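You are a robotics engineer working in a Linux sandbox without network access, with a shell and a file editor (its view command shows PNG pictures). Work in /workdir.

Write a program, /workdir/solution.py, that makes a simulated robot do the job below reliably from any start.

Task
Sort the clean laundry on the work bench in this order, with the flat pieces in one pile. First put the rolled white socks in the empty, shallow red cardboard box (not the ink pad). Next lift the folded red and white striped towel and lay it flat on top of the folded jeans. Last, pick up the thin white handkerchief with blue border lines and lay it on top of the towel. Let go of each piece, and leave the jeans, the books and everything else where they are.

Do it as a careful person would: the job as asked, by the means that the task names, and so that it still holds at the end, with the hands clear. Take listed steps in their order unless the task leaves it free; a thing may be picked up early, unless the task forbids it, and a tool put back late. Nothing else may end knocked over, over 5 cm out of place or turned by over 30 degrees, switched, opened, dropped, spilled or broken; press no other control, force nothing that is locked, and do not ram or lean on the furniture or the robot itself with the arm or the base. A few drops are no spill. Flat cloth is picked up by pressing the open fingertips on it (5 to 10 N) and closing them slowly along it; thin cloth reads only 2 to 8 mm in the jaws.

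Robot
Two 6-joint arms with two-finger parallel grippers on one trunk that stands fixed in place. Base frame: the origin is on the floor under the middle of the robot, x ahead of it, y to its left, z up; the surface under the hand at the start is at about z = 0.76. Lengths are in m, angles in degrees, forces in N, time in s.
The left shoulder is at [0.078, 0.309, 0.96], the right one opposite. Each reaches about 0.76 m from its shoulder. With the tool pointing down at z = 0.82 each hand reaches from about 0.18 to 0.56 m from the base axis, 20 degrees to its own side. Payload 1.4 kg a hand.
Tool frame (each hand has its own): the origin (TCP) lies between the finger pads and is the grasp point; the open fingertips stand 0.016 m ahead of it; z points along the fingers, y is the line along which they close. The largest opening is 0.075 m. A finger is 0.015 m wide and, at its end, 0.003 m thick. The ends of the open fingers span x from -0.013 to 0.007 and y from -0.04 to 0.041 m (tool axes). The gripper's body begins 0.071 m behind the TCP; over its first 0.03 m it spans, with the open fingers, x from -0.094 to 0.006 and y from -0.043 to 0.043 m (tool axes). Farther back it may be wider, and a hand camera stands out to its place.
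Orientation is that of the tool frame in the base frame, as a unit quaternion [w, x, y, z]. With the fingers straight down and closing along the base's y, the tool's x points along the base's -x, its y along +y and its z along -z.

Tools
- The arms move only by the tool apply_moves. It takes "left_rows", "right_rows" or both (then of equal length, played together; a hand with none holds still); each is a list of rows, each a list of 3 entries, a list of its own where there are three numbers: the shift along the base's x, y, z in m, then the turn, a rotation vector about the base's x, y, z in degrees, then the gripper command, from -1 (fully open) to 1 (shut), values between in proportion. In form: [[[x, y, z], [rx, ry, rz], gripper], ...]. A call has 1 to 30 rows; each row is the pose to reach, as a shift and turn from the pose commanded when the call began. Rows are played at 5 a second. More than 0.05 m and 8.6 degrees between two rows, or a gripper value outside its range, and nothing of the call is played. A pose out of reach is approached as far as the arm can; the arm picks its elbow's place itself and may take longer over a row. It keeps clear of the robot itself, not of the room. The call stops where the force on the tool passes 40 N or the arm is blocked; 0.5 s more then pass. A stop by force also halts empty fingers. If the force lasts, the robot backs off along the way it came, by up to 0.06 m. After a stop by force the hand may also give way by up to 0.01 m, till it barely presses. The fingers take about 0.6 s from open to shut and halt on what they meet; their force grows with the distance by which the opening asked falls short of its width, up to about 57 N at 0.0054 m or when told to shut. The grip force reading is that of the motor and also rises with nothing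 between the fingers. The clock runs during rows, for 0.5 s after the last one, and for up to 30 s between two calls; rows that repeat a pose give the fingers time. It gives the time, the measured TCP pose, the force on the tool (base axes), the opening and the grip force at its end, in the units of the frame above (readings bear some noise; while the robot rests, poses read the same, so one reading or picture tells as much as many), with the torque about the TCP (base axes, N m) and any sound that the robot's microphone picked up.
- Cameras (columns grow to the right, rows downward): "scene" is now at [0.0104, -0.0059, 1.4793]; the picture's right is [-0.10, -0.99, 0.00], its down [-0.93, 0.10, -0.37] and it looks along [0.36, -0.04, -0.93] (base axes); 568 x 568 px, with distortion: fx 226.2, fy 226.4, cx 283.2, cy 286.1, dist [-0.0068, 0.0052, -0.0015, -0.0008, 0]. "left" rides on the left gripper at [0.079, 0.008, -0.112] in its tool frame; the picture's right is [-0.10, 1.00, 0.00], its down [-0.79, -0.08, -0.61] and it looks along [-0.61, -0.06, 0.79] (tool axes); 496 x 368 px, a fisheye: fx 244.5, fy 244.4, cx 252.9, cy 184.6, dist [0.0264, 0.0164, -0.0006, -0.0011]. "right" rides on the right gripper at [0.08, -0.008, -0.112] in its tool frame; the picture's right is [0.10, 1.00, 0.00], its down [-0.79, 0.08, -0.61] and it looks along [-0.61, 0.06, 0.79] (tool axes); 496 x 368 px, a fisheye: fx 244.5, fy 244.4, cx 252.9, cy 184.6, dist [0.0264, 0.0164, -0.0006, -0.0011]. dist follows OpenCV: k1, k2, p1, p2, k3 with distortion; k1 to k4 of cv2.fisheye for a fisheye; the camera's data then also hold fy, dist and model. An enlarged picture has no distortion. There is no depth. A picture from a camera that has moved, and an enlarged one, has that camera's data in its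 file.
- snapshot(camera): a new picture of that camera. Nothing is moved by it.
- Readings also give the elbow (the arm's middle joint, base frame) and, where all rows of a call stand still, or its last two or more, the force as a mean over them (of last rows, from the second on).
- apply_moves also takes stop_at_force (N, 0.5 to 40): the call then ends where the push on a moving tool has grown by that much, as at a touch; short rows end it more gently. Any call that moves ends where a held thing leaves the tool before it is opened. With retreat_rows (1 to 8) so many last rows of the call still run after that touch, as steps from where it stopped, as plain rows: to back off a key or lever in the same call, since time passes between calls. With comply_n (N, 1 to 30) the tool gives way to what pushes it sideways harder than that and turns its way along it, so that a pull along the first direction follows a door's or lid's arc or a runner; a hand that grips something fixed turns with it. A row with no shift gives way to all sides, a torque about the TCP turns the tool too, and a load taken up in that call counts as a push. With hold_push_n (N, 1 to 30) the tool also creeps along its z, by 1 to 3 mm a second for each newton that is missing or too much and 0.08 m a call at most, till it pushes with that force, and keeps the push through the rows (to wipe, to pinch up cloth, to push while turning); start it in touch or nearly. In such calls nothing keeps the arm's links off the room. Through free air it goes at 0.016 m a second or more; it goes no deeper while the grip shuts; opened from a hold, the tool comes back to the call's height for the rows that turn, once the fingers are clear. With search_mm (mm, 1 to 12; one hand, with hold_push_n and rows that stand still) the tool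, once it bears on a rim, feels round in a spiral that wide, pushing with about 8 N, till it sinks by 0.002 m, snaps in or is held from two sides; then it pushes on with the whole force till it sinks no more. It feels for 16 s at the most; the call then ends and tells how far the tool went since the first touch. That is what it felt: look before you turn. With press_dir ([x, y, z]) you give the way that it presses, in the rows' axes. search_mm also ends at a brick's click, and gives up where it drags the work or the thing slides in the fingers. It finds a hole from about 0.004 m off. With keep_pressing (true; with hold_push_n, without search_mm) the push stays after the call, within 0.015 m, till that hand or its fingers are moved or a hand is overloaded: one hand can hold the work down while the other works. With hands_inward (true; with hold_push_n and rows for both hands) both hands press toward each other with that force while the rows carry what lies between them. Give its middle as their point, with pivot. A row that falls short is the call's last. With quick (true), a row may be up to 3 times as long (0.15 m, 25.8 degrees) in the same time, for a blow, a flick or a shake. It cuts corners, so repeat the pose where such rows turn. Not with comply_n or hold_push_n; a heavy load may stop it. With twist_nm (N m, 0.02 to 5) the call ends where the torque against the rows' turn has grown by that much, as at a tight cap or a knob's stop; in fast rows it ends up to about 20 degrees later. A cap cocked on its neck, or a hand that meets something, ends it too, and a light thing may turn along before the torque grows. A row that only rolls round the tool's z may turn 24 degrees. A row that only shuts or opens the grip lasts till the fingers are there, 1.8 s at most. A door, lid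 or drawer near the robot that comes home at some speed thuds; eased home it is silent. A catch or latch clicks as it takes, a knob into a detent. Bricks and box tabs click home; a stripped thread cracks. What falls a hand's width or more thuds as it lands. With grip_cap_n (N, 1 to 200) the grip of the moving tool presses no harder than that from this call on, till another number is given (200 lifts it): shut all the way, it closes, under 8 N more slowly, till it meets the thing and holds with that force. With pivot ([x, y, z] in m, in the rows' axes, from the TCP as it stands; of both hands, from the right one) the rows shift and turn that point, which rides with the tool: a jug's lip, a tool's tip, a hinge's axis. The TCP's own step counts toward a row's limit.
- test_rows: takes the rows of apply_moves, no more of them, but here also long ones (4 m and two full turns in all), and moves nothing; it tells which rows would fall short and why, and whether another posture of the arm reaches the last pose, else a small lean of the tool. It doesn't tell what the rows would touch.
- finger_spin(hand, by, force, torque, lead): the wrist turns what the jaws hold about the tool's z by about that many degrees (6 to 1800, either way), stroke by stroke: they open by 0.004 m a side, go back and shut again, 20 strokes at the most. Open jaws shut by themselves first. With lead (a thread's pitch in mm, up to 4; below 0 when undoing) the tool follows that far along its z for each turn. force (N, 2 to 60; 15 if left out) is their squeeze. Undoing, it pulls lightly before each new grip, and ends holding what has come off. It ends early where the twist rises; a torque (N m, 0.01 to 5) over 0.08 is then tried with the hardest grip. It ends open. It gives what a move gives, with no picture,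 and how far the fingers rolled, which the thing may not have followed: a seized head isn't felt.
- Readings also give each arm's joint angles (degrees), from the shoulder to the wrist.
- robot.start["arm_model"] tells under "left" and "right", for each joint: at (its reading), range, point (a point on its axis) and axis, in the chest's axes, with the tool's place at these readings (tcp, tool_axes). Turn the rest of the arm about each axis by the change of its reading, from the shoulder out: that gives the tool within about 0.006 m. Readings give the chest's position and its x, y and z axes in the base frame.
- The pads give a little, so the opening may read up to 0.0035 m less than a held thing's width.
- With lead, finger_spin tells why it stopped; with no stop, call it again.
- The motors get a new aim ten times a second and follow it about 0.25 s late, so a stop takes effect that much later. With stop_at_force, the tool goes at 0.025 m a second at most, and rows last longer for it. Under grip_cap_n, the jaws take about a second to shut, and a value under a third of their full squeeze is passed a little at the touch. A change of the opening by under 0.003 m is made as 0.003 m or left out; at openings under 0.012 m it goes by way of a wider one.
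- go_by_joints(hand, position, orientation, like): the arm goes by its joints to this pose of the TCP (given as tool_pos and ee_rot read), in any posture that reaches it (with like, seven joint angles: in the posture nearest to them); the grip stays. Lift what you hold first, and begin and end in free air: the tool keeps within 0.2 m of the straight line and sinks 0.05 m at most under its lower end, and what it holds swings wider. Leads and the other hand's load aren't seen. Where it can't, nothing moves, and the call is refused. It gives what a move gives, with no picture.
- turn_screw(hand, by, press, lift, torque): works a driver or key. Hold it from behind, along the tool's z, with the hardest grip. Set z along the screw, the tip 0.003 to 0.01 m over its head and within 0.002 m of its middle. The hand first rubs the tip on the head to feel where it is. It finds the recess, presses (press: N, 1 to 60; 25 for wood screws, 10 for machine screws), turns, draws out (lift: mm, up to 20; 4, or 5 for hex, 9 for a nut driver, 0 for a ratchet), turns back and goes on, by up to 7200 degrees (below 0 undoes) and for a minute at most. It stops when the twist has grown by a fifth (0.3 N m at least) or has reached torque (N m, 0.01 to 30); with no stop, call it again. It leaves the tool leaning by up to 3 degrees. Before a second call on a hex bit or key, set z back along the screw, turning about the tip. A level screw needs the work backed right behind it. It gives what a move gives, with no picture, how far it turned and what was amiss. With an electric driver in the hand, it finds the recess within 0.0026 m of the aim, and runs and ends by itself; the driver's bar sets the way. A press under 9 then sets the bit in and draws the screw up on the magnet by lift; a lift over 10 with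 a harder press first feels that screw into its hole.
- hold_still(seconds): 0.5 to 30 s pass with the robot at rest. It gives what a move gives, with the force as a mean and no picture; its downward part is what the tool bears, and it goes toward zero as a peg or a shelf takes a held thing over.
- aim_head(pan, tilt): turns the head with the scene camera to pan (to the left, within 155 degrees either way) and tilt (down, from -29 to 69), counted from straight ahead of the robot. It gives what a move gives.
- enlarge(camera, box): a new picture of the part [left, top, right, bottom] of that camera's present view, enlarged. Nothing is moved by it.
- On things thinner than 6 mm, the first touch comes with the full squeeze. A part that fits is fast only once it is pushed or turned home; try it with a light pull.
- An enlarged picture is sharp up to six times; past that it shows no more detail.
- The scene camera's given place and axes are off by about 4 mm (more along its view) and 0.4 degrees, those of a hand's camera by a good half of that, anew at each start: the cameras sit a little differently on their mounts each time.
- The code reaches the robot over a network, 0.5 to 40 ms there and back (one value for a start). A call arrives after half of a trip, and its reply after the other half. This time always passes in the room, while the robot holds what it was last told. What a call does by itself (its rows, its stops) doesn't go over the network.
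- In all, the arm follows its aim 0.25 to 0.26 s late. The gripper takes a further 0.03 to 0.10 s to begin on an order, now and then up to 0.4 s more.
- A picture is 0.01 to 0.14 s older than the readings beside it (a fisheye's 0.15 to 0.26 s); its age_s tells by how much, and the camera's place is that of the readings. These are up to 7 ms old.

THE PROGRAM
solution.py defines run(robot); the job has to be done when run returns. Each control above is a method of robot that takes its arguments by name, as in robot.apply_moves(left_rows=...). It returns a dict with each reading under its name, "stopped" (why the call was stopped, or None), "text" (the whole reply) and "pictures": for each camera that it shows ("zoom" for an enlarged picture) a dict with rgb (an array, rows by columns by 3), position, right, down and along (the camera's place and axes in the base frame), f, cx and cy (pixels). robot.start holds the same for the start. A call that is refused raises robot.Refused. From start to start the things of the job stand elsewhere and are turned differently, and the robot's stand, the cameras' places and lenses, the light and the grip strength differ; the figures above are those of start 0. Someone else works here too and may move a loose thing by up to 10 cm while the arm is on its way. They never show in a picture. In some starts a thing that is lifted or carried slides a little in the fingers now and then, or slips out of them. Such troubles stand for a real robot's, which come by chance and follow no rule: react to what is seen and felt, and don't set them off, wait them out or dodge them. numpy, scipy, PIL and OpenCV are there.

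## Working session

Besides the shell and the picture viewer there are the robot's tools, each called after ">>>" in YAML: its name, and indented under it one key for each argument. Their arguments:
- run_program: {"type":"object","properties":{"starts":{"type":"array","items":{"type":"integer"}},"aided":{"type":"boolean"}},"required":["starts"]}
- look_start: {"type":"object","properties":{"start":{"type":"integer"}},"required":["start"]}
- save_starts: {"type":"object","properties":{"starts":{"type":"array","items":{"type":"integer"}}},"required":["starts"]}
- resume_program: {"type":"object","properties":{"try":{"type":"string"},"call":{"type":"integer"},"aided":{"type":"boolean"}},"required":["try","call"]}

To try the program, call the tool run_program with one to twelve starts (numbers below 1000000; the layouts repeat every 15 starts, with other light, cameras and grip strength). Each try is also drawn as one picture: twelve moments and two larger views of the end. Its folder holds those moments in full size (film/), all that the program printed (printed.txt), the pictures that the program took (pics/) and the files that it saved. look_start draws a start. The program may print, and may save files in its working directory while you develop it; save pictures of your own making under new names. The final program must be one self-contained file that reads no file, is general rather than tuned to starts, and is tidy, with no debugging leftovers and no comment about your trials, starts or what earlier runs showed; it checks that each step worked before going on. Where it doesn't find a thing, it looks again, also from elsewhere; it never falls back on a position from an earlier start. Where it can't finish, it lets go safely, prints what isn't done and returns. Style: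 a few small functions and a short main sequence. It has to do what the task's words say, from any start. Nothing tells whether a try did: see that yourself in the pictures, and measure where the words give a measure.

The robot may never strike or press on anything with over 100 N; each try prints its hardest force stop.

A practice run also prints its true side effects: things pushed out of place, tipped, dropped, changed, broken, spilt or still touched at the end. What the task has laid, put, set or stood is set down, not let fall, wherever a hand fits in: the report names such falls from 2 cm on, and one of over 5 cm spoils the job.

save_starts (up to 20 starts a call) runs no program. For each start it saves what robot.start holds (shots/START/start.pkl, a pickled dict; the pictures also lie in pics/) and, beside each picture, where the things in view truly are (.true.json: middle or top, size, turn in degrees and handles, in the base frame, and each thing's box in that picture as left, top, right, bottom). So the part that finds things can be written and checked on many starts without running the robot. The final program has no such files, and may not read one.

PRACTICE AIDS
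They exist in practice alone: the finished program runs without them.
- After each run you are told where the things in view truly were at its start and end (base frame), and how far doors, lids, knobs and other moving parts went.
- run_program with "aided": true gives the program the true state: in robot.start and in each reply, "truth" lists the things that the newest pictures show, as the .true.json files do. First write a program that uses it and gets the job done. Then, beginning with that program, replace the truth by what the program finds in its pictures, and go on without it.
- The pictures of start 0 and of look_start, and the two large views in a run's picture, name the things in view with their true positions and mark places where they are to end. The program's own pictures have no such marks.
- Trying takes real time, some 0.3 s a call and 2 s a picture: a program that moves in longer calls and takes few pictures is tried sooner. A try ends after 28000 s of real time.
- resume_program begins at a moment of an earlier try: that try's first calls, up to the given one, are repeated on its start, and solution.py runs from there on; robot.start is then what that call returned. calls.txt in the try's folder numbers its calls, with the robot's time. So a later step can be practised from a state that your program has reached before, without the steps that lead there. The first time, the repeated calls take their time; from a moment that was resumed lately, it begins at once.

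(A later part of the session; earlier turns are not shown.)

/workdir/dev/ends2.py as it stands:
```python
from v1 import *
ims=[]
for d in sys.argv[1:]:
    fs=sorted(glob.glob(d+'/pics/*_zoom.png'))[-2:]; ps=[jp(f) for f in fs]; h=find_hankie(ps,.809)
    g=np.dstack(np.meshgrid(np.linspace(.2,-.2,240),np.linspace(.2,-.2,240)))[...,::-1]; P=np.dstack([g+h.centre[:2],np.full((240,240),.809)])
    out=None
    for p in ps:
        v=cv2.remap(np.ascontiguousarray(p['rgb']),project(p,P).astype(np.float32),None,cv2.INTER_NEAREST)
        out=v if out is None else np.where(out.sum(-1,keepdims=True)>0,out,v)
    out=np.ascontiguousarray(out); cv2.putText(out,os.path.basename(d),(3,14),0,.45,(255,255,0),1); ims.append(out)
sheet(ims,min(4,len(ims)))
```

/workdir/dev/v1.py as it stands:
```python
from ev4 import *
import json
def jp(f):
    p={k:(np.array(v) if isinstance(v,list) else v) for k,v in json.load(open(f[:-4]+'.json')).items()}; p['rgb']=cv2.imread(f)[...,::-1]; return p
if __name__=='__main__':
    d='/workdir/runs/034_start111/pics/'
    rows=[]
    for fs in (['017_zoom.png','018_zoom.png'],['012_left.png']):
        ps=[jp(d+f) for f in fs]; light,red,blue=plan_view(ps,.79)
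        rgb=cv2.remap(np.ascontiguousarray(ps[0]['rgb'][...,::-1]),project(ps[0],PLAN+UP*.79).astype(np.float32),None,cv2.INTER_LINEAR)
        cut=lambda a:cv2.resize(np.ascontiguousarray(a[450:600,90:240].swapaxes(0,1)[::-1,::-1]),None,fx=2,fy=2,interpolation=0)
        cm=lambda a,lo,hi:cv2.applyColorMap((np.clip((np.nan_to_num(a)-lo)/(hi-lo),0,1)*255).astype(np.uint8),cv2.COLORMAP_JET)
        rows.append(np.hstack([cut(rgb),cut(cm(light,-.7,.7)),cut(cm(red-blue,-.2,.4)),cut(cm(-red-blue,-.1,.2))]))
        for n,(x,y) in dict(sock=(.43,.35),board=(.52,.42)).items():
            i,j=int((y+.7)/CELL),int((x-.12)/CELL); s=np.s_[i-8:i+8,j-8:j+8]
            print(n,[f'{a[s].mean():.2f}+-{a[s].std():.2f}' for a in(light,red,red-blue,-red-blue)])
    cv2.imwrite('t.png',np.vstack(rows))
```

>>> run_program:
  starts: [113,115,116,117,118,119,120,121,122,123,124,126]

```text
start 113: the program ran to its end; ended at 100 s after 73 calls; force stops 0; side effects: none; picture: runs/039_start113/film.png
truly, at the start (base frame, m): rolled socks middle [0.307, 0.33, 0.79], turned -13.0 degrees; red box top [0.279, 0.196, 0.764], turned -101.0 degrees; folded tea towel middle [0.386, -0.39, 0.858], turned -90.0 degrees; folded jeans middle [0.416, -0.101, 0.776], turned 86.0 degrees; handkerchief middle [0.585, 0.231, 0.779], its own corners [[0.461, 0.356, 0.779], [0.462, 0.108, 0.78], [0.71, 0.111, 0.779], [0.71, 0.353, 0.781]], 100% lying open; red card box middle [0.279, 0.196, 0.773], turned -101.0 degrees; book middle [0.396, -0.382, 0.835], turned -90.0 degrees; book middle [0.396, -0.382, 0.805], turned -90.0 degrees; book middle [0.396, -0.382, 0.775], turned -90.0 degrees; left bench drawer middle [0.389, 0.243, 0.645], slid to 0.0 (shut 0.0, open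 0.32); table ironing board middle [0.586, 0.332, 0.769], turned -90.0 degrees; right bench drawer middle [0.385, -0.367, 0.645], slid to 0.0 (shut 0.0, open 0.32); rubber stamp middle [0.647, -0.293, 0.799], turned -90.0 degrees; sponge middle [0.678, -0.044, 0.776]
truly, at the end (base frame, m): rolled socks middle [0.275, 0.202, 0.795], turned -13.0 degrees; folded tea towel middle [0.424, -0.107, 0.8], turned -83.0 degrees; folded jeans middle [0.416, -0.101, 0.776], turned 86.0 degrees; handkerchief middle [0.42, -0.11, 0.808], its own corners [[0.365, 0.013, 0.792], [0.388, -0.159, 0.808], [0.488, -0.11, 0.81], [0.542, -0.012, 0.801]], 67% lying open; book middle [0.397, -0.382, 0.835], turned -90.0 degrees; recipe card middle [0.25, -0.601, 0.761], turned -90.0 degrees; book middle [0.396, -0.382, 0.805], turned -90.0 degrees; recipe card middle [0.355, -0.602, 0.761], turned -90.0 degrees; book middle [0.396, -0.382, 0.775], turned -90.0 degrees; cassette middle [0.49, -0.532, 0.764], turned -100.0 degrees; red card box middle [0.279, 0.196, 0.773], turned -101.0 degrees; cassette middle [0.484, -0.662, 0.764], turned -82.0 degrees
truly, parts that move: left bench drawer slides from 0 (shut) to 320 (open) mm: 0 at the start, 0 to 0 on the way, 0 at the end; right bench drawer slides from 0 (shut) to 320 (open) mm: 0 at the start, 0 to 0 on the way, 0 at the end; iron heat dial turns from 0 (shut) to 270 (open) degrees: 0 at the start, 0 to 0 on the way, 0 at the end; disc player play key slides from 0 (shut) to 2 (open) mm: -0 at the start, -0 to -0 on the way, -0 at the end; disc player open catch slides from 0 (shut) to 6 (open) mm: -0 at the start, -0 to -0 on the way, -0 at the end; disc player skip key slides from 0 (shut) to 2 (open) mm: -0 at the start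, -0 to -0 on the way, -0 at the end
The laundry is sorted.

start 115: the program ran to its end; ended at 105 s after 75 calls; force stops 0; side effects: none; picture: runs/039_start115/film.png
truly, at the start (base frame, m): rolled socks middle [0.325, 0.47, 0.79], turned -49.0 degrees; red box top [0.333, 0.279, 0.764], turned 93.0 degrees; folded tea towel middle [0.435, -0.309, 0.858], turned -89.0 degrees; folded jeans middle [0.457, -0.002, 0.776], turned 90.0 degrees; handkerchief middle [0.619, 0.317, 0.779], its own corners [[0.491, 0.44, 0.779], [0.499, 0.191, 0.78], [0.746, 0.201, 0.779], [0.741, 0.442, 0.781]], 100% lying open; red card box middle [0.333, 0.279, 0.773], turned 93.0 degrees; book middle [0.444, -0.3, 0.835], turned -89.0 degrees; book middle [0.444, -0.3, 0.805], turned -89.0 degrees; book middle [0.444, -0.3, 0.775], turned -89.0 degrees; left bench drawer middle [0.422, 0.325, 0.645], slid to 0.0 (shut 0.0, open 0.32); table ironing board middle [0.617, 0.418, 0.769], turned -89.0 degrees; right bench drawer middle [0.433, -0.285, 0.645], slid to 0.0 (shut 0.0, open 0.32)
truly, at the end (base frame, m): rolled socks middle [0.326, 0.275, 0.794], turned 3.0 degrees; folded tea towel middle [0.466, -0.015, 0.8], turned -71.0 degrees; folded jeans middle [0.457, -0.002, 0.776], turned 90.0 degrees; handkerchief middle [0.463, -0.024, 0.807], its own corners [[0.355, 0.088, 0.792], [0.414, -0.088, 0.811], [0.484, 0.021, 0.808], [0.596, 0.072, 0.793]], 69% lying open; recipe card middle [0.303, -0.523, 0.761], turned -89.0 degrees; recipe card middle [0.408, -0.521, 0.761], turned -89.0 degrees; book middle [0.445, -0.3, 0.835], turned -89.0 degrees; book middle [0.444, -0.3, 0.805], turned -89.0 degrees; red card box middle [0.333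, 0.279, 0.773], turned 93.0 degrees; book middle [0.444, -0.3, 0.775], turned -89.0 degrees; cassette middle [0.542, -0.448, 0.764], turned -99.0 degrees; cassette middle [0.539, -0.578, 0.764], turned -81.0 degrees
truly, parts that move: left bench drawer slides from 0 (shut) to 320 (open) mm: 0 at the start, 0 to 0 on the way, 0 at the end; right bench drawer slides from 0 (shut) to 320 (open) mm: 0 at the start, 0 to 0 on the way, 0 at the end; iron heat dial turns from 0 (shut) to 270 (open) degrees: 0 at the start, 0 to 0 on the way, 0 at the end; disc player play key slides from 0 (shut) to 2 (open) mm: -0 at the start, -0 to -0 on the way, -0 at the end; disc player open catch slides from 0 (shut) to 6 (open) mm: -0 at the start, -0 to -0 on the way, -0 at the end; disc player skip key slides from 0 (shut) to 2 (open) mm: -0 at the start, -0 to -0 on the way, -0 at the end
The laundry is sorted.

start 116: the program ran to its end; ended at 105 s after 78 calls; force stops 0; side effects: none; picture: runs/039_start116/film.png
truly, at the start (base frame, m): rolled socks middle [0.396, 0.263, 0.79], turned -132.0 degrees; red box top [0.397, 0.12, 0.764], turned -98.0 degrees; folded tea towel middle [0.413, -0.429, 0.858], turned -95.0 degrees; folded jeans middle [0.481, -0.125, 0.776], turned -95.0 degrees; handkerchief middle [0.663, 0.174, 0.779], its own corners [[0.55, 0.309, 0.779], [0.53, 0.062, 0.78], [0.778, 0.045, 0.779], [0.798, 0.285, 0.781]], 100% lying open; red card box middle [0.397, 0.12, 0.773], turned -98.0 degrees; book middle [0.424, -0.421, 0.835], turned -95.0 degrees; book middle [0.424, -0.421, 0.805], turned -95.0 degrees; book middle [0.424, -0.421, 0.775], turned -95.0 degrees; left bench drawer middle [0.469, 0.203, 0.645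], slid to 0.0 (shut 0.0, open 0.32); right bench drawer middle [0.415, -0.405, 0.645], slid to 0.0 (shut 0.0, open 0.32); rubber stamp middle [0.681, -0.353, 0.799], turned -95.0 degrees; table ironing board middle [0.672, 0.275, 0.769], turned -95.0 degrees
truly, at the end (base frame, m): rolled socks middle [0.4, 0.131, 0.794], turned 173.0 degrees; red box top [0.397, 0.122, 0.764], turned -97.0 degrees; folded tea towel middle [0.488, -0.127, 0.8], turned -84.0 degrees; folded jeans middle [0.481, -0.124, 0.776], turned -95.0 degrees; handkerchief middle [0.488, -0.102, 0.812], its own corners [[0.437, 0.005, 0.792], [0.479, -0.167, 0.811], [0.562, -0.082, 0.82], [0.619, -0.038, 0.792]], 46% lying open; book middle [0.426, -0.422, 0.835], turned -95.0 degrees; recipe card middle [0.26, -0.627, 0.761], turned -95.0 degrees; book middle [0.424, -0.421, 0.805], turned -95.0 degrees; recipe card middle [0.365, -0.636, 0.761], turned -95.0 degrees; book middle [0.424, -0.421, 0.775], turned -95.0 degrees; cassette middle [0.505, -0.579, 0.764], turned -105.0 degrees; cassette middle [0.489, -0.708, 0.764], turned -87.0 degrees; right bench drawer middle [0.415, -0.405, 0.645], slid to 0.0 (shut 0.0, open 0.32)
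truly, parts that move: left bench drawer slides from 0 (shut) to 320 (open) mm: 0 at the start, 0 to 0 on the way, 0 at the end; right bench drawer slides from 0 (shut) to 320 (open) mm: 0 at the start, 0 to 0 on the way, 0 at the end; iron heat dial turns from 0 (shut) to 270 (open) degrees: 0 at the start, 0 to 0 on the way, 0 at the end; disc player play key slides from 0 (shut) to 2 (open) mm: -0 at the start, -0 to -0 on the way, -0 at the end; disc player open catch slides from 0 (shut) to 6 (open) mm: -0 at the start, -0 to -0 on the way, -0 at the end; disc player skip key slides from 0 (shut) to 2 (open) mm: -0 at the start, -0 to -0 on the way, -0 at the end
The laundry is sorted.

start 117: the program ran to its end; ended at 101 s after 74 calls; force stops 0; side effects: none; picture: runs/039_start117/film.png
truly, at the start (base frame, m): rolled socks middle [0.333, 0.416, 0.79], turned 129.0 degrees; red box top [0.29, 0.216, 0.764], turned -77.0 degrees; folded tea towel middle [0.38, -0.333, 0.858], turned -89.0 degrees; folded jeans middle [0.416, -0.024, 0.776], turned -89.0 degrees; handkerchief middle [0.568, 0.292, 0.779], its own corners [[0.441, 0.415, 0.779], [0.447, 0.167, 0.78], [0.695, 0.175, 0.779], [0.69, 0.416, 0.781]], 100% lying open; red card box middle [0.29, 0.216, 0.773], turned -77.0 degrees; book middle [0.389, -0.324, 0.835], turned -89.0 degrees; book middle [0.389, -0.324, 0.805], turned -89.0 degrees; book middle [0.389, -0.324, 0.775], turned -89.0 degrees; right bench drawer middle [0.379, -0.309, 0.645], slid to 0.0 (shut 0.0, open 0.32); rubber stamp middle [0.638, -0.231, 0.799], turned -89.0 degrees; left bench drawer middle [0.371, 0.301, 0.645], slid to 0.0 (shut 0.0, open 0.32); sponge middle [0.666, 0.019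, 0.776]; table ironing board middle [0.566, 0.393, 0.769], turned -89.0 degrees
truly, at the end (base frame, m): rolled socks middle [0.283, 0.223, 0.794], turned -170.0 degrees; red box top [0.29, 0.215, 0.764], turned -77.0 degrees; folded tea towel middle [0.429, -0.029, 0.8], turned -85.0 degrees; folded jeans middle [0.416, -0.024, 0.776], turned -89.0 degrees; handkerchief middle [0.439, -0.035, 0.809], its own corners [[0.399, 0.062, 0.792], [0.413, -0.088, 0.808], [0.527, -0.074, 0.794], [0.54, 0.088, 0.792]], 68% lying open; recipe card middle [0.247, -0.546, 0.761], turned -89.0 degrees; recipe card middle [0.352, -0.545, 0.761], turned -89.0 degrees; book middle [0.39, -0.324, 0.835], turned -89.0 degrees; book middle [0.389, -0.324, 0.805], turned -89.0 degrees; book middle [0.389, -0.324, 0.775], turned -89.0 degrees; cassette middle [0.486, -0.473, 0.764], turned -99.0 degrees; cassette middle [0.483, -0.603, 0.764], turned -81.0 degrees; red card box middle [0.29, 0.215, 0.773], turned -77.0 degrees; iron heat dial middle [0.64, 0.53, 0.909], turned to 0.0 degrees (shut 0.0, open 270.0); iron middle [0.639, 0.533, 0.921], turned -98.0 degrees; table ironing board middle [0.566, 0.393, 0.769], turned -89.0 degrees
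truly, parts that move: right bench drawer slides from 0 (shut) to 320 (open) mm: 0 at the start, 0 to 0 on the way, 0 at the end; left bench drawer slides from 0 (shut) to 320 (open) mm: 0 at the start, 0 to 0 on the way, 0 at the end; iron heat dial turns from 0 (shut) to 270 (open) degrees: 0 at the start, 0 to 0 on the way, 0 at the end; disc player play key slides from 0 (shut) to 2 (open) mm: -0 at the start, -0 to -0 on the way, -0 at the end; disc player open catch slides from 0 (shut) to 6 (open) mm: -0 at the start, -0 to -0 on the way, -0 at the end; disc player skip key slides from 0 (shut) to 2 (open) mm: -0 at the start, -0 to -0 on the way, -0 at the end
The laundry is sorted.

start 118: the program ran to its end; ended at 103 s after 74 calls; force stops 0; side effects: none; picture: runs/039_start118/film.png
truly, at the start (base frame, m): rolled socks middle [0.329, 0.309, 0.79], turned -138.0 degrees; red box top [0.333, 0.138, 0.764], turned -101.0 degrees; folded tea towel middle [0.362, -0.402, 0.858], turned -95.0 degrees; folded jeans middle [0.399, -0.102, 0.776], turned -92.0 degrees; handkerchief middle [0.612, 0.201, 0.779], its own corners [[0.499, 0.336, 0.779], [0.479, 0.088, 0.78], [0.727, 0.071, 0.779], [0.747, 0.312, 0.781]], 100% lying open; red card box middle [0.333, 0.138, 0.773], turned -101.0 degrees; book middle [0.373, -0.394, 0.835], turned -95.0 degrees; book middle [0.373, -0.394, 0.805], turned -95.0 degrees; book middle [0.373, -0.394, 0.775], turned -95.0 degrees; right bench drawer middle [0.364, -0.379, 0.645], slid to 0.0 (shut 0.0, open 0.32); rubber stamp middle [0.63, -0.327, 0.799], turned -95.0 degrees; left bench drawer middle [0.418, 0.229, 0.645], slid to 0.0 (shut 0.0, open 0.32); sponge middle [0.682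, -0.081, 0.776]
truly, at the end (base frame, m): rolled socks middle [0.33, 0.149, 0.794], turned 165.0 degrees; red box top [0.333, 0.138, 0.764], turned -101.0 degrees; folded tea towel middle [0.408, -0.106, 0.8], turned -94.0 degrees; folded jeans middle [0.399, -0.102, 0.776], turned -92.0 degrees; handkerchief middle [0.413, -0.09, 0.808], its own corners [[0.387, 0.008, 0.792], [0.386, -0.15, 0.808], [0.505, -0.096, 0.803], [0.522, 0.012, 0.805]], 58% lying open; book middle [0.374, -0.395, 0.835], turned -95.0 degrees; recipe card middle [0.209, -0.601, 0.761], turned -95.0 degrees; book middle [0.373, -0.395, 0.805], turned -95.0 degrees; recipe card middle [0.314, -0.61, 0.761], turned -95.0 degrees; book middle [0.373, -0.394, 0.775], turned -95.0 degrees; cassette middle [0.454, -0.552, 0.764], turned -105.0 degrees; cassette middle [0.438, -0.681, 0.764], turned -87.0 degrees; disc player play key middle [0.585, -0.549, 0.801], slid to -0.0 (shut 0.0, open 0.002); disc player skip key middle [0.583, -0.578, 0.801], slid to -0.0 (shut 0.0, open 0.002); cassette middle [0.528, -0.684, 0.764], turned -100.0 degrees; red card box middle [0.333, 0.138, 0.773], turned -101.0 degrees
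truly, parts that move: right bench drawer slides from 0 (shut) to 320 (open) mm: 0 at the start, 0 to 0 on the way, 0 at the end; left bench drawer slides from 0 (shut) to 320 (open) mm: 0 at the start, 0 to 0 on the way, 0 at the end; disc player play key slides from 0 (shut) to 2 (open) mm: -0 at the start, -0 to -0 on the way, -0 at the end; disc player skip key slides from 0 (shut) to 2 (open) mm: -0 at the start, -0 to -0 on the way, -0 at the end; iron heat dial turns from 0 (shut) to 270 (open) degrees: 0 at the start, 0 to 0 on the way, 0 at the end; disc player open catch slides from 0 (shut) to 6 (open) mm: -0 at the start, -0 to -0 on the way, -0 at the end
The laundry is sorted.

start 119: the program ran to its end; ended at 107 s after 77 calls; force stops 0; side effects: none; picture: runs/039_start119/film.png
truly, at the start (base frame, m): rolled socks middle [0.444, 0.427, 0.79], turned -163.0 degrees; red box top [0.337, 0.19, 0.764], turned 134.0 degrees; folded tea towel middle [0.422, -0.402, 0.858], turned -92.0 degrees; folded jeans middle [0.379, -0.117, 0.776], turned -91.0 degrees; handkerchief middle [0.642, 0.213, 0.779], its own corners [[0.522, 0.342, 0.779], [0.515, 0.094, 0.78], [0.763, 0.089, 0.779], [0.771, 0.331, 0.781]], 100% lying open; book middle [0.433, -0.393, 0.835], turned -92.0 degrees; book middle [0.433, -0.393, 0.805], turned -92.0 degrees; book middle [0.433, -0.393, 0.775], turned -92.0 degrees; red card box middle [0.337, 0.19, 0.773], turned 134.0 degrees; right bench drawer middle [0.422, -0.378, 0.645], slid to 0.0 (shut 0.0, open 0.32)
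truly, at the end (base frame, m): rolled socks middle [0.34, 0.19, 0.794], turned -133.0 degrees; folded tea towel middle [0.391, -0.126, 0.8], turned -85.0 degrees; folded jeans middle [0.379, -0.117, 0.776], turned -91.0 degrees; handkerchief middle [0.375, -0.126, 0.808], its own corners [[0.273, 0.002, 0.792], [0.34, -0.152, 0.808], [0.467, -0.135, 0.808], [0.51, -0.042, 0.796]], 71% lying open; recipe card middle [0.279, -0.607, 0.761], turned -92.0 degrees; book middle [0.435, -0.395, 0.835], turned -93.0 degrees; book middle [0.433, -0.394, 0.805], turned -92.0 degrees; recipe card middle [0.384, -0.612, 0.761], turned -92.0 degrees; book middle [0.433, -0.393, 0.775], turned -92.0 degrees; cassette middle [0.522, -0.547, 0.764], turned -102.0 degrees; cassette middle [0.512, -0.677, 0.764], turned -84.0 degrees; red card box middle [0.338, 0.189, 0.773], turned 134.0 degrees; right bench drawer middle [0.422, -0.378, 0.645], slid to 0.0 (shut 0.0, open 0.32)
truly, parts that move: right bench drawer slides from 0 (shut) to 320 (open) mm: 0 at the start, 0 to 0 on the way, 0 at the end; iron heat dial turns from 0 (shut) to 270 (open) degrees: 0 at the start, 0 to 0 on the way, 0 at the end; left bench drawer slides from 0 (shut) to 320 (open) mm: 0 at the start, 0 to 0 on the way, 0 at the end; disc player play key slides from 0 (shut) to 2 (open) mm: -0 at the start, -0 to -0 on the way, -0 at the end; disc player open catch slides from 0 (shut) to 6 (open) mm: -0 at the start, -0 to -0 on the way, -0 at the end; disc player skip key slides from 0 (shut) to 2 (open) mm: -0 at the start, -0 to -0 on the way, -0 at the end
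The laundry is sorted.

start 120: the program ran to its end; ended at 101 s after 77 calls; force stops 0; side effects: none; picture: runs/039_start120/film.png
truly, at the start (base frame, m): rolled socks middle [0.379, 0.4, 0.79], turned -140.0 degrees; red box top [0.373, 0.214, 0.764], turned -162.0 degrees; folded tea towel middle [0.416, -0.457, 0.858], turned -90.0 degrees; folded jeans middle [0.444, -0.179, 0.776], turned 95.0 degrees; handkerchief middle [0.607, 0.167, 0.779], its own corners [[0.481, 0.291, 0.779], [0.485, 0.042, 0.78], [0.733, 0.049, 0.779], [0.73, 0.29, 0.781]], 100% lying open; red card box middle [0.373, 0.214, 0.773], turned -162.0 degrees; book middle [0.426, -0.449, 0.835], turned -90.0 degrees; book middle [0.426, -0.449, 0.805], turned -90.0 degrees; book middle [0.426, -0.449, 0.775], turned -90.0 degrees; left bench drawer middle [0.411, 0.176, 0.645], slid to 0.0 (shut 0.0, open 0.32); table ironing board middle [0.606, 0.268, 0.769], turned -90.0 degrees; right bench drawer middle [0.415, -0.434, 0.645], slid to 0.0 (shut 0.0, open 0.32); rubber stamp middle [0.675, -0.357, 0.799], turned -90.0 degrees; sponge middle [0.704, -0.107, 0.776]
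truly, at the end (base frame, m): rolled socks middle [0.368, 0.211, 0.794], turned 111.0 degrees; red box top [0.372, 0.214, 0.764], turned -162.0 degrees; folded tea towel middle [0.457, -0.182, 0.8], turned -85.0 degrees; folded jeans middle [0.444, -0.179, 0.776], turned 95.0 degrees; handkerchief middle [0.455, -0.195, 0.808], its own corners [[0.389, -0.061, 0.792], [0.392, -0.253, 0.808], [0.455, -0.144, 0.81], [0.609, -0.15, 0.807]], 66% lying open; book middle [0.426, -0.449, 0.835], turned -90.0 degrees; book middle [0.426, -0.449, 0.805], turned -90.0 degrees; recipe card middle [0.282, -0.669, 0.761], turned -90.0 degrees; book middle [0.426, -0.449, 0.775], turned -90.0 degrees; recipe card middle [0.387, -0.669, 0.761], turned -90.0 degrees; cassette middle [0.522, -0.598, 0.764], turned -100.0 degrees; right bench drawer middle [0.415, -0.434, 0.645], slid to 0.0 (shut 0.0, open 0.32); red card box middle [0.372, 0.214, 0.773], turned -162.0 degrees
truly, parts that move: left bench drawer slides from 0 (shut) to 320 (open) mm: 0 at the start, 0 to 0 on the way, 0 at the end; right bench drawer slides from 0 (shut) to 320 (open) mm: 0 at the start, 0 to 0 on the way, 0 at the end; iron heat dial turns from 0 (shut) to 270 (open) degrees: 0 at the start, 0 to 0 on the way, 0 at the end; disc player play key slides from 0 (shut) to 2 (open) mm: -0 at the start, -0 to -0 on the way, -0 at the end; disc player skip key slides from 0 (shut) to 2 (open) mm: -0 at the start, -0 to -0 on the way, -0 at the end; disc player open catch slides from 0 (shut) to 6 (open) mm: -0 at the start, -0 to -0 on the way, -0 at the end
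The laundry is sorted.

start 121: the program ran to its end; ended at 117 s after 89 calls; force stops 0; side effects: none; picture: runs/039_start121/film.png
truly, at the start (base frame, m): rolled socks middle [0.288, 0.479, 0.79], turned 70.0 degrees; red box top [0.278, 0.299, 0.764], turned 99.0 degrees; folded tea towel middle [0.448, -0.309, 0.858], turned -87.0 degrees; folded jeans middle [0.47, 0.002, 0.776], turned -87.0 degrees; handkerchief middle [0.606, 0.325, 0.779], its own corners [[0.474, 0.441, 0.779], [0.491, 0.193, 0.78], [0.739, 0.213, 0.779], [0.723, 0.454, 0.781]], 100% lying open; red card box middle [0.278, 0.299, 0.773], turned 99.0 degrees; book middle [0.458, -0.299, 0.835], turned -87.0 degrees; book middle [0.458, -0.299, 0.805], turned -87.0 degrees; book middle [0.458, -0.299, 0.775], turned -87.0 degrees; left bench drawer middle [0.41, 0.324, 0.645], slid to 0.0 (shut 0.0, open 0.32); table ironing board middle [0.6, 0.425, 0.769], turned -87.0 degrees; right bench drawer middle [0.446, -0.285, 0.645], slid to 0.0 (shut 0.0, open 0.32); iron heat dial middle [0.667, 0.566, 0.909], turned to 0.0 degrees (shut 0.0, open 270.0)
truly, at the end (base frame, m): rolled socks middle [0.267, 0.291, 0.794], turned 7.0 degrees; folded tea towel middle [0.486, -0.006, 0.8], turned -82.0 degrees; folded jeans middle [0.47, 0.002, 0.776], turned -87.0 degrees; handkerchief middle [0.486, -0.009, 0.809], its own corners [[0.375, 0.097, 0.792], [0.446, -0.078, 0.816], [0.496, 0.027, 0.809], [0.61, 0.094, 0.797]], 66% lying open; recipe card middle [0.326, -0.528, 0.761], turned -87.0 degrees; red card box middle [0.278, 0.299, 0.773], turned 99.0 degrees; recipe card middle [0.431, -0.521, 0.761], turned -87.0 degrees; book middle [0.458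, -0.3, 0.835], turned -87.0 degrees; book middle [0.458, -0.299, 0.805], turned -87.0 degrees; book middle [0.458, -0.299, 0.775], turned -87.0 degrees; cassette middle [0.562, -0.444, 0.764], turned -97.0 degrees; cassette middle [0.565, -0.574, 0.764], turned -79.0 degrees
truly, parts that move: left bench drawer slides from 0 (shut) to 320 (open) mm: 0 at the start, 0 to 0 on the way, 0 at the end; right bench drawer slides from 0 (shut) to 320 (open) mm: 0 at the start, 0 to 0 on the way, 0 at the end; iron heat dial turns from 0 (shut) to 270 (open) degrees: 0 at the start, 0 to 0 on the way, 0 at the end; disc player play key slides from 0 (shut) to 2 (open) mm: -0 at the start, -0 to -0 on the way, -0 at the end; disc player open catch slides from 0 (shut) to 6 (open) mm: -0 at the start, -0 to -0 on the way, -0 at the end; disc player skip key slides from 0 (shut) to 2 (open) mm: -0 at the start, -0 to -0 on the way, -0 at the end
Attempt given up: nothing is in the hand
The laundry is sorted.

start 122: the program ran to its end; ended at 123 s after 87 calls; force stops 0; side effects: none; picture: runs/039_start122/film.png
truly, at the start (base frame, m): rolled socks middle [0.428, 0.284, 0.79], turned -115.0 degrees; red box top [0.414, 0.122, 0.764], turned -7.0 degrees; folded tea towel middle [0.494, -0.467, 0.858], turned -91.0 degrees; folded jeans middle [0.533, -0.17, 0.776], turned -96.0 degrees; handkerchief middle [0.705, 0.15, 0.779], its own corners [[0.583, 0.278, 0.779], [0.58, 0.029, 0.78], [0.828, 0.028, 0.779], [0.832, 0.27, 0.781]], 100% lying open; red card box middle [0.414, 0.122, 0.773], turned -7.0 degrees; book middle [0.505, -0.459, 0.835], turned -91.0 degrees; book middle [0.505, -0.459, 0.805], turned -91.0 degrees; book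 middle [0.505, -0.459, 0.775], turned -91.0 degrees; left bench drawer middle [0.51, 0.166, 0.645], slid to 0.0 (shut 0.0, open 0.32)
truly, at the end (base frame, m): rolled socks middle [0.415, 0.127, 0.794], turned 82.0 degrees; red box top [0.414, 0.123, 0.764], turned -7.0 degrees; folded tea towel middle [0.551, -0.176, 0.8], turned -106.0 degrees; folded jeans middle [0.532, -0.17, 0.776], turned -96.0 degrees; handkerchief middle [0.544, -0.181, 0.809], its own corners [[0.537, -0.079, 0.796], [0.537, -0.247, 0.809], [0.625, -0.231, 0.793], [0.649, -0.064, 0.795]], 65% lying open; book middle [0.504, -0.459, 0.835], turned -91.0 degrees; recipe card middle [0.354, -0.675, 0.761], turned -91.0 degrees; book middle [0.505, -0.459, 0.805], turned -91.0 degrees; book middle [0.505, -0.459, 0.775], turned -91.0 degrees; recipe card middle [0.459, -0.678, 0.761], turned -91.0 degrees
truly, parts that move: left bench drawer slides from 0 (shut) to 320 (open) mm: 0 at the start, 0 to 0 on the way, 0 at the end; iron heat dial turns from 0 (shut) to 270 (open) degrees: 0 at the start, 0 to 0 on the way, 0 at the end; right bench drawer slides from 0 (shut) to 320 (open) mm: 0 at the start, 0 to 0 on the way, 0 at the end; disc player play key slides from 0 (shut) to 2 (open) mm: -0 at the start, -0 to -0 on the way, -0 at the end; disc player skip key slides from 0 (shut) to 2 (open) mm: -0 at the start, -0 to -0 on the way, -0 at the end; disc player open catch slides from 0 (shut) to 6 (open) mm: -0 at the start, -0 to -0 on the way, -0 at the end
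Attempt given up: nothing is in the hand
The laundry is sorted.

start 123: the program ran to its end; ended at 109 s after 73 calls; force stops 0; side effects: none; picture: runs/039_start123/film.png
truly, at the start (base frame, m): rolled socks middle [0.24, 0.423, 0.79], turned 92.0 degrees; red box top [0.367, 0.279, 0.764], turned 5.0 degrees; folded tea towel middle [0.402, -0.286, 0.858], turned -89.0 degrees; folded jeans middle [0.36, -0.016, 0.776], turned -84.0 degrees; handkerchief middle [0.588, 0.34, 0.779], its own corners [[0.461, 0.462, 0.779], [0.467, 0.214, 0.78], [0.715, 0.223, 0.779], [0.71, 0.465, 0.781]], 100% lying open; red card box middle [0.367, 0.279, 0.773], turned 5.0 degrees; book middle [0.412, -0.277, 0.835], turned -89.0 degrees; book middle [0.412, -0.277, 0.805], turned -89.0 degrees; book middle [0.412, -0.277, 0.775], turned -89.0 degrees; left bench drawer middle [0.391, 0.348, 0.645], slid to 0.0 (shut 0.0, open 0.32); table ironing board middle [0.586, 0.441, 0.769], turned -89.0 degrees; right bench drawer middle [0.401, -0.262, 0.645], slid to 0.0 (shut 0.0, open 0.32)
truly, at the end (base frame, m): rolled socks middle [0.364, 0.288, 0.794], turned -85.0 degrees; folded tea towel middle [0.375, -0.022, 0.8], turned -85.0 degrees; folded jeans middle [0.36, -0.016, 0.776], turned -84.0 degrees; handkerchief middle [0.37, -0.039, 0.807], its own corners [[0.318, 0.069, 0.792], [0.341, -0.078, 0.81], [0.439, -0.024, 0.808], [0.509, 0.042, 0.794]], 67% lying open; recipe card middle [0.271, -0.499, 0.761], turned -89.0 degrees; recipe card middle [0.376, -0.498, 0.761], turned -89.0 degrees; book middle [0.412, -0.277, 0.835], turned -89.0 degrees; book middle [0.412, -0.277, 0.805], turned -89.0 degrees; red card box middle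 [0.367, 0.279, 0.773], turned 5.0 degrees; book middle [0.412, -0.277, 0.775], turned -89.0 degrees; cassette middle [0.507, -0.556, 0.764], turned -81.0 degrees; cassette middle [0.509, -0.425, 0.764], turned -99.0 degrees; eject key middle [0.542, -0.779, 0.905], slid to -0.0 (shut 0.0, open 0.008); fabric mist bottle middle [0.431, -0.85, 1.191], turned -99.0 degrees; table ironing board middle [0.586, 0.441, 0.769], turned -89.0 degrees
truly, parts that move: left bench drawer slides from 0 (shut) to 320 (open) mm: 0 at the start, 0 to 0 on the way, 0 at the end; right bench drawer slides from 0 (shut) to 320 (open) mm: 0 at the start, 0 to 0 on the way, 0 at the end; eject key slides from 0 (shut) to 8 (open) mm: -0 at the start, -0 to -0 on the way, -0 at the end; iron heat dial turns from 0 (shut) to 270 (open) degrees: 0 at the start, 0 to 0 on the way, 0 at the end; disc player play key slides from 0 (shut) to 2 (open) mm: -0 at the start, -0 to -0 on the way, -0 at the end; disc player open catch slides from 0 (shut) to 6 (open) mm: -0 at the start, -0 to -0 on the way, -0 at the end; disc player skip key slides from 0 (shut) to 2 (open) mm: -0 at the start, -0 to -0 on the way, -0 at the end
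The laundry is sorted.

start 124: the program ran to its end; ended at 116 s after 85 calls; force stops 0; side effects: none; picture: runs/039_start124/film.png
truly, at the start (base frame, m): rolled socks middle [0.382, 0.45, 0.79], turned 91.0 degrees; red box top [0.301, 0.178, 0.764], turned 63.0 degrees; folded tea towel middle [0.366, -0.39, 0.858], turned -95.0 degrees; folded jeans middle [0.432, -0.086, 0.776], turned -95.0 degrees; handkerchief middle [0.613, 0.214, 0.779], its own corners [[0.499, 0.349, 0.779], [0.481, 0.101, 0.78], [0.728, 0.085, 0.779], [0.747, 0.326, 0.781]], 100% lying open; red card box middle [0.301, 0.178, 0.773], turned 63.0 degrees; book middle [0.377, -0.382, 0.835], turned -95.0 degrees; book middle [0.377, -0.382, 0.805], turned -95.0 degrees; book middle [0.377, -0.382, 0.775], turned -95.0 degrees; left bench drawer middle [0.419, 0.241, 0.645], slid to 0.0 (shut 0.0, open 0.32); right bench drawer middle [0.367, -0.366, 0.645], slid to 0.0 (shut 0.0, open 0.32); rubber stamp middle [0.633, -0.314, 0.799], turned -95.0 degrees; table ironing board middle [0.622, 0.314, 0.769], turned -95.0 degrees
truly, at the end (base frame, m): rolled socks middle [0.3, 0.173, 0.794], turned -25.0 degrees; folded tea towel middle [0.444, -0.101, 0.8], turned -84.0 degrees; folded jeans middle [0.432, -0.086, 0.776], turned -95.0 degrees; handkerchief middle [0.452, -0.121, 0.81], its own corners [[0.417, 0.01, 0.792], [0.408, -0.175, 0.809], [0.504, -0.119, 0.81], [0.577, -0.033, 0.792]], 63% lying open; recipe card middle [0.213, -0.589, 0.761], turned -95.0 degrees; book middle [0.378, -0.383, 0.835], turned -95.0 degrees; recipe card middle [0.318, -0.598, 0.761], turned -95.0 degrees; book middle [0.377, -0.382, 0.805], turned -95.0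 degrees; book middle [0.377, -0.382, 0.775], turned -95.0 degrees; cassette middle [0.458, -0.54, 0.764], turned -105.0 degrees; cassette middle [0.442, -0.669, 0.764], turned -87.0 degrees; red card box middle [0.301, 0.178, 0.773], turned 63.0 degrees; disc player play key middle [0.589, -0.536, 0.801], slid to -0.0 (shut 0.0, open 0.002); disc player skip key middle [0.587, -0.565, 0.801], slid to -0.0 (shut 0.0, open 0.002); cassette middle [0.532, -0.672, 0.764], turned -100.0 degrees
truly, parts that move: left bench drawer slides from 0 (shut) to 320 (open) mm: 0 at the start, 0 to 0 on the way, 0 at the end; right bench drawer slides from 0 (shut) to 320 (open) mm: 0 at the start, 0 to 0 on the way, 0 at the end; disc player play key slides from 0 (shut) to 2 (open) mm: -0 at the start, -0 to -0 on the way, -0 at the end; disc player skip key slides from 0 (shut) to 2 (open) mm: -0 at the start, -0 to -0 on the way, -0 at the end; iron heat dial turns from 0 (shut) to 270 (open) degrees: 0 at the start, 0 to 0 on the way, 0 at the end; disc player open catch slides from 0 (shut) to 6 (open) mm: -0 at the start, -0 to -0 on the way, -0 at the end
The laundry is sorted.

start 126: the program ran to its end; ended at 108 s after 75 calls; force stops 0; side effects: none; picture: runs/039_start126/film.png
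truly, at the start (base frame, m): rolled socks middle [0.38, 0.308, 0.79], turned 157.0 degrees; red box top [0.385, 0.149, 0.764], turned -92.0 degrees; folded tea towel middle [0.414, -0.401, 0.858], turned -92.0 degrees; folded jeans middle [0.375, -0.136, 0.776], turned -96.0 degrees; handkerchief middle [0.633, 0.214, 0.779], its own corners [[0.513, 0.343, 0.779], [0.506, 0.095, 0.78], [0.754, 0.09, 0.779], [0.762, 0.332, 0.781]], 100% lying open; red card box middle [0.385, 0.149, 0.773], turned -92.0 degrees; book middle [0.424, -0.393, 0.835], turned -92.0 degrees; left bench drawer middle [0.437, 0.232, 0.645], slid to 0.0 (shut 0.0, open 0.32); book middle [0.424, -0.393, 0.805], turned -92.0 degrees; book middle [0.424, -0.393, 0.775], turned -92.0 degrees; table ironing board middle [0.637, 0.315, 0.769], turned -92.0 degrees
truly, at the end (base frame, m): rolled socks middle [0.381, 0.151, 0.794], turned 177.0 degrees; folded tea towel middle [0.391, -0.148, 0.8], turned -98.0 degrees; folded jeans middle [0.375, -0.136, 0.776], turned -96.0 degrees; handkerchief middle [0.395, -0.162, 0.811], its own corners [[0.394, -0.045, 0.8], [0.349, -0.216, 0.808], [0.459, -0.167, 0.808], [0.525, -0.084, 0.796]], 58% lying open; recipe card middle [0.271, -0.607, 0.761], turned -92.0 degrees; book middle [0.424, -0.393, 0.835], turned -92.0 degrees; book middle [0.424, -0.393, 0.805], turned -92.0 degrees; recipe card middle [0.376, -0.611, 0.761], turned -92.0 degrees; book middle [0.424, -0.393, 0.775], turned -92.0 degrees; cassette middle [0.513, -0.546, 0.764], turned -102.0 degrees; cassette middle [0.503, -0.676, 0.764], turned -84.0 degrees; right bench drawer middle [0.414, -0.377, 0.645], slid to 0.0 (shut 0.0, open 0.32)
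truly, parts that move: left bench drawer slides from 0 (shut) to 320 (open) mm: 0 at the start, 0 to 0 on the way, 0 at the end; right bench drawer slides from 0 (shut) to 320 (open) mm: 0 at the start, 0 to 0 on the way, 0 at the end; iron heat dial turns from 0 (shut) to 270 (open) degrees: 0 at the start, 0 to 0 on the way, 0 at the end; disc player play key slides from 0 (shut) to 2 (open) mm: -0 at the start, -0 to -0 on the way, -0 at the end; disc player open catch slides from 0 (shut) to 6 (open) mm: -0 at the start, -0 to -0 on the way, -0 at the end; disc player skip key slides from 0 (shut) to 2 (open) mm: -0 at the start, -0 to -0 on the way, -0 at the end
The laundry is sorted.
```

```bash
cd /workdir; cmp solution.py dev/clean_039.py && echo same; for s in 121 122; do echo "== $s"; cat runs/039_start$s/printed.txt; ls runs/039_start$s/pics | tr '\n' ' '; echo; wc -l runs/039_start$s/calls.txt; done; cd dev; python3 ends2.py ../runs/039_*
```

```text
same
== 121
Attempt given up: nothing is in the hand
The laundry is sorted.
000_left.json 000_left.png 000_right.json 000_right.png 000_scene.json 000_scene.png 005_zoom.json 005_zoom.png 006_zoom.json 006_zoom.png 009_left.json 009_left.png 011_left.json 011_left.png 019_zoom.json 019_zoom.png 020_zoom.json 020_zoom.png 024_left.json 024_left.png 027_left.json 027_left.png 034_zoom.json 034_zoom.png 035_zoom.json 035_zoom.png 045_zoom.json 045_zoom.png 046_zoom.json 046_zoom.png 048_zoom.json 048_zoom.png 049_zoom.json 049_zoom.png 054_left.json 054_left.png 077_zoom.json 077_zoom.png 078_zoom.json 078_zoom.png 080_zoom.json 080_zoom.png 081_zoom.json 081_zoom.png 107_zoom.json 107_zoom.png 108_zoom.json 108_zoom.png 
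89 runs/039_start121/calls.txt
== 122
Attempt given up: nothing is in the hand
The laundry is sorted.
000_left.json 000_left.png 000_right.json 000_right.png 000_scene.json 000_scene.png 005_zoom.json 005_zoom.png 006_zoom.json 006_zoom.png 009_left.json 009_left.png 011_left.json 011_left.png 019_zoom.json 019_zoom.png 020_zoom.json 020_zoom.png 024_left.json 024_left.png 026_left.json 026_left.png 035_zoom.json 035_zoom.png 036_zoom.json 036_zoom.png 046_zoom.json 046_zoom.png 047_zoom.json 047_zoom.png 049_zoom.json 049_zoom.png 050_zoom.json 050_zoom.png 055_right.json 055_right.png 076_zoom.json 076_zoom.png 077_zoom.json 077_zoom.png 079_zoom.json 079_zoom.png 080_zoom.json 080_zoom.png 105_zoom.json 105_zoom.png 106_zoom.json 106_zoom.png 
87 runs/039_start122/calls.txt
```

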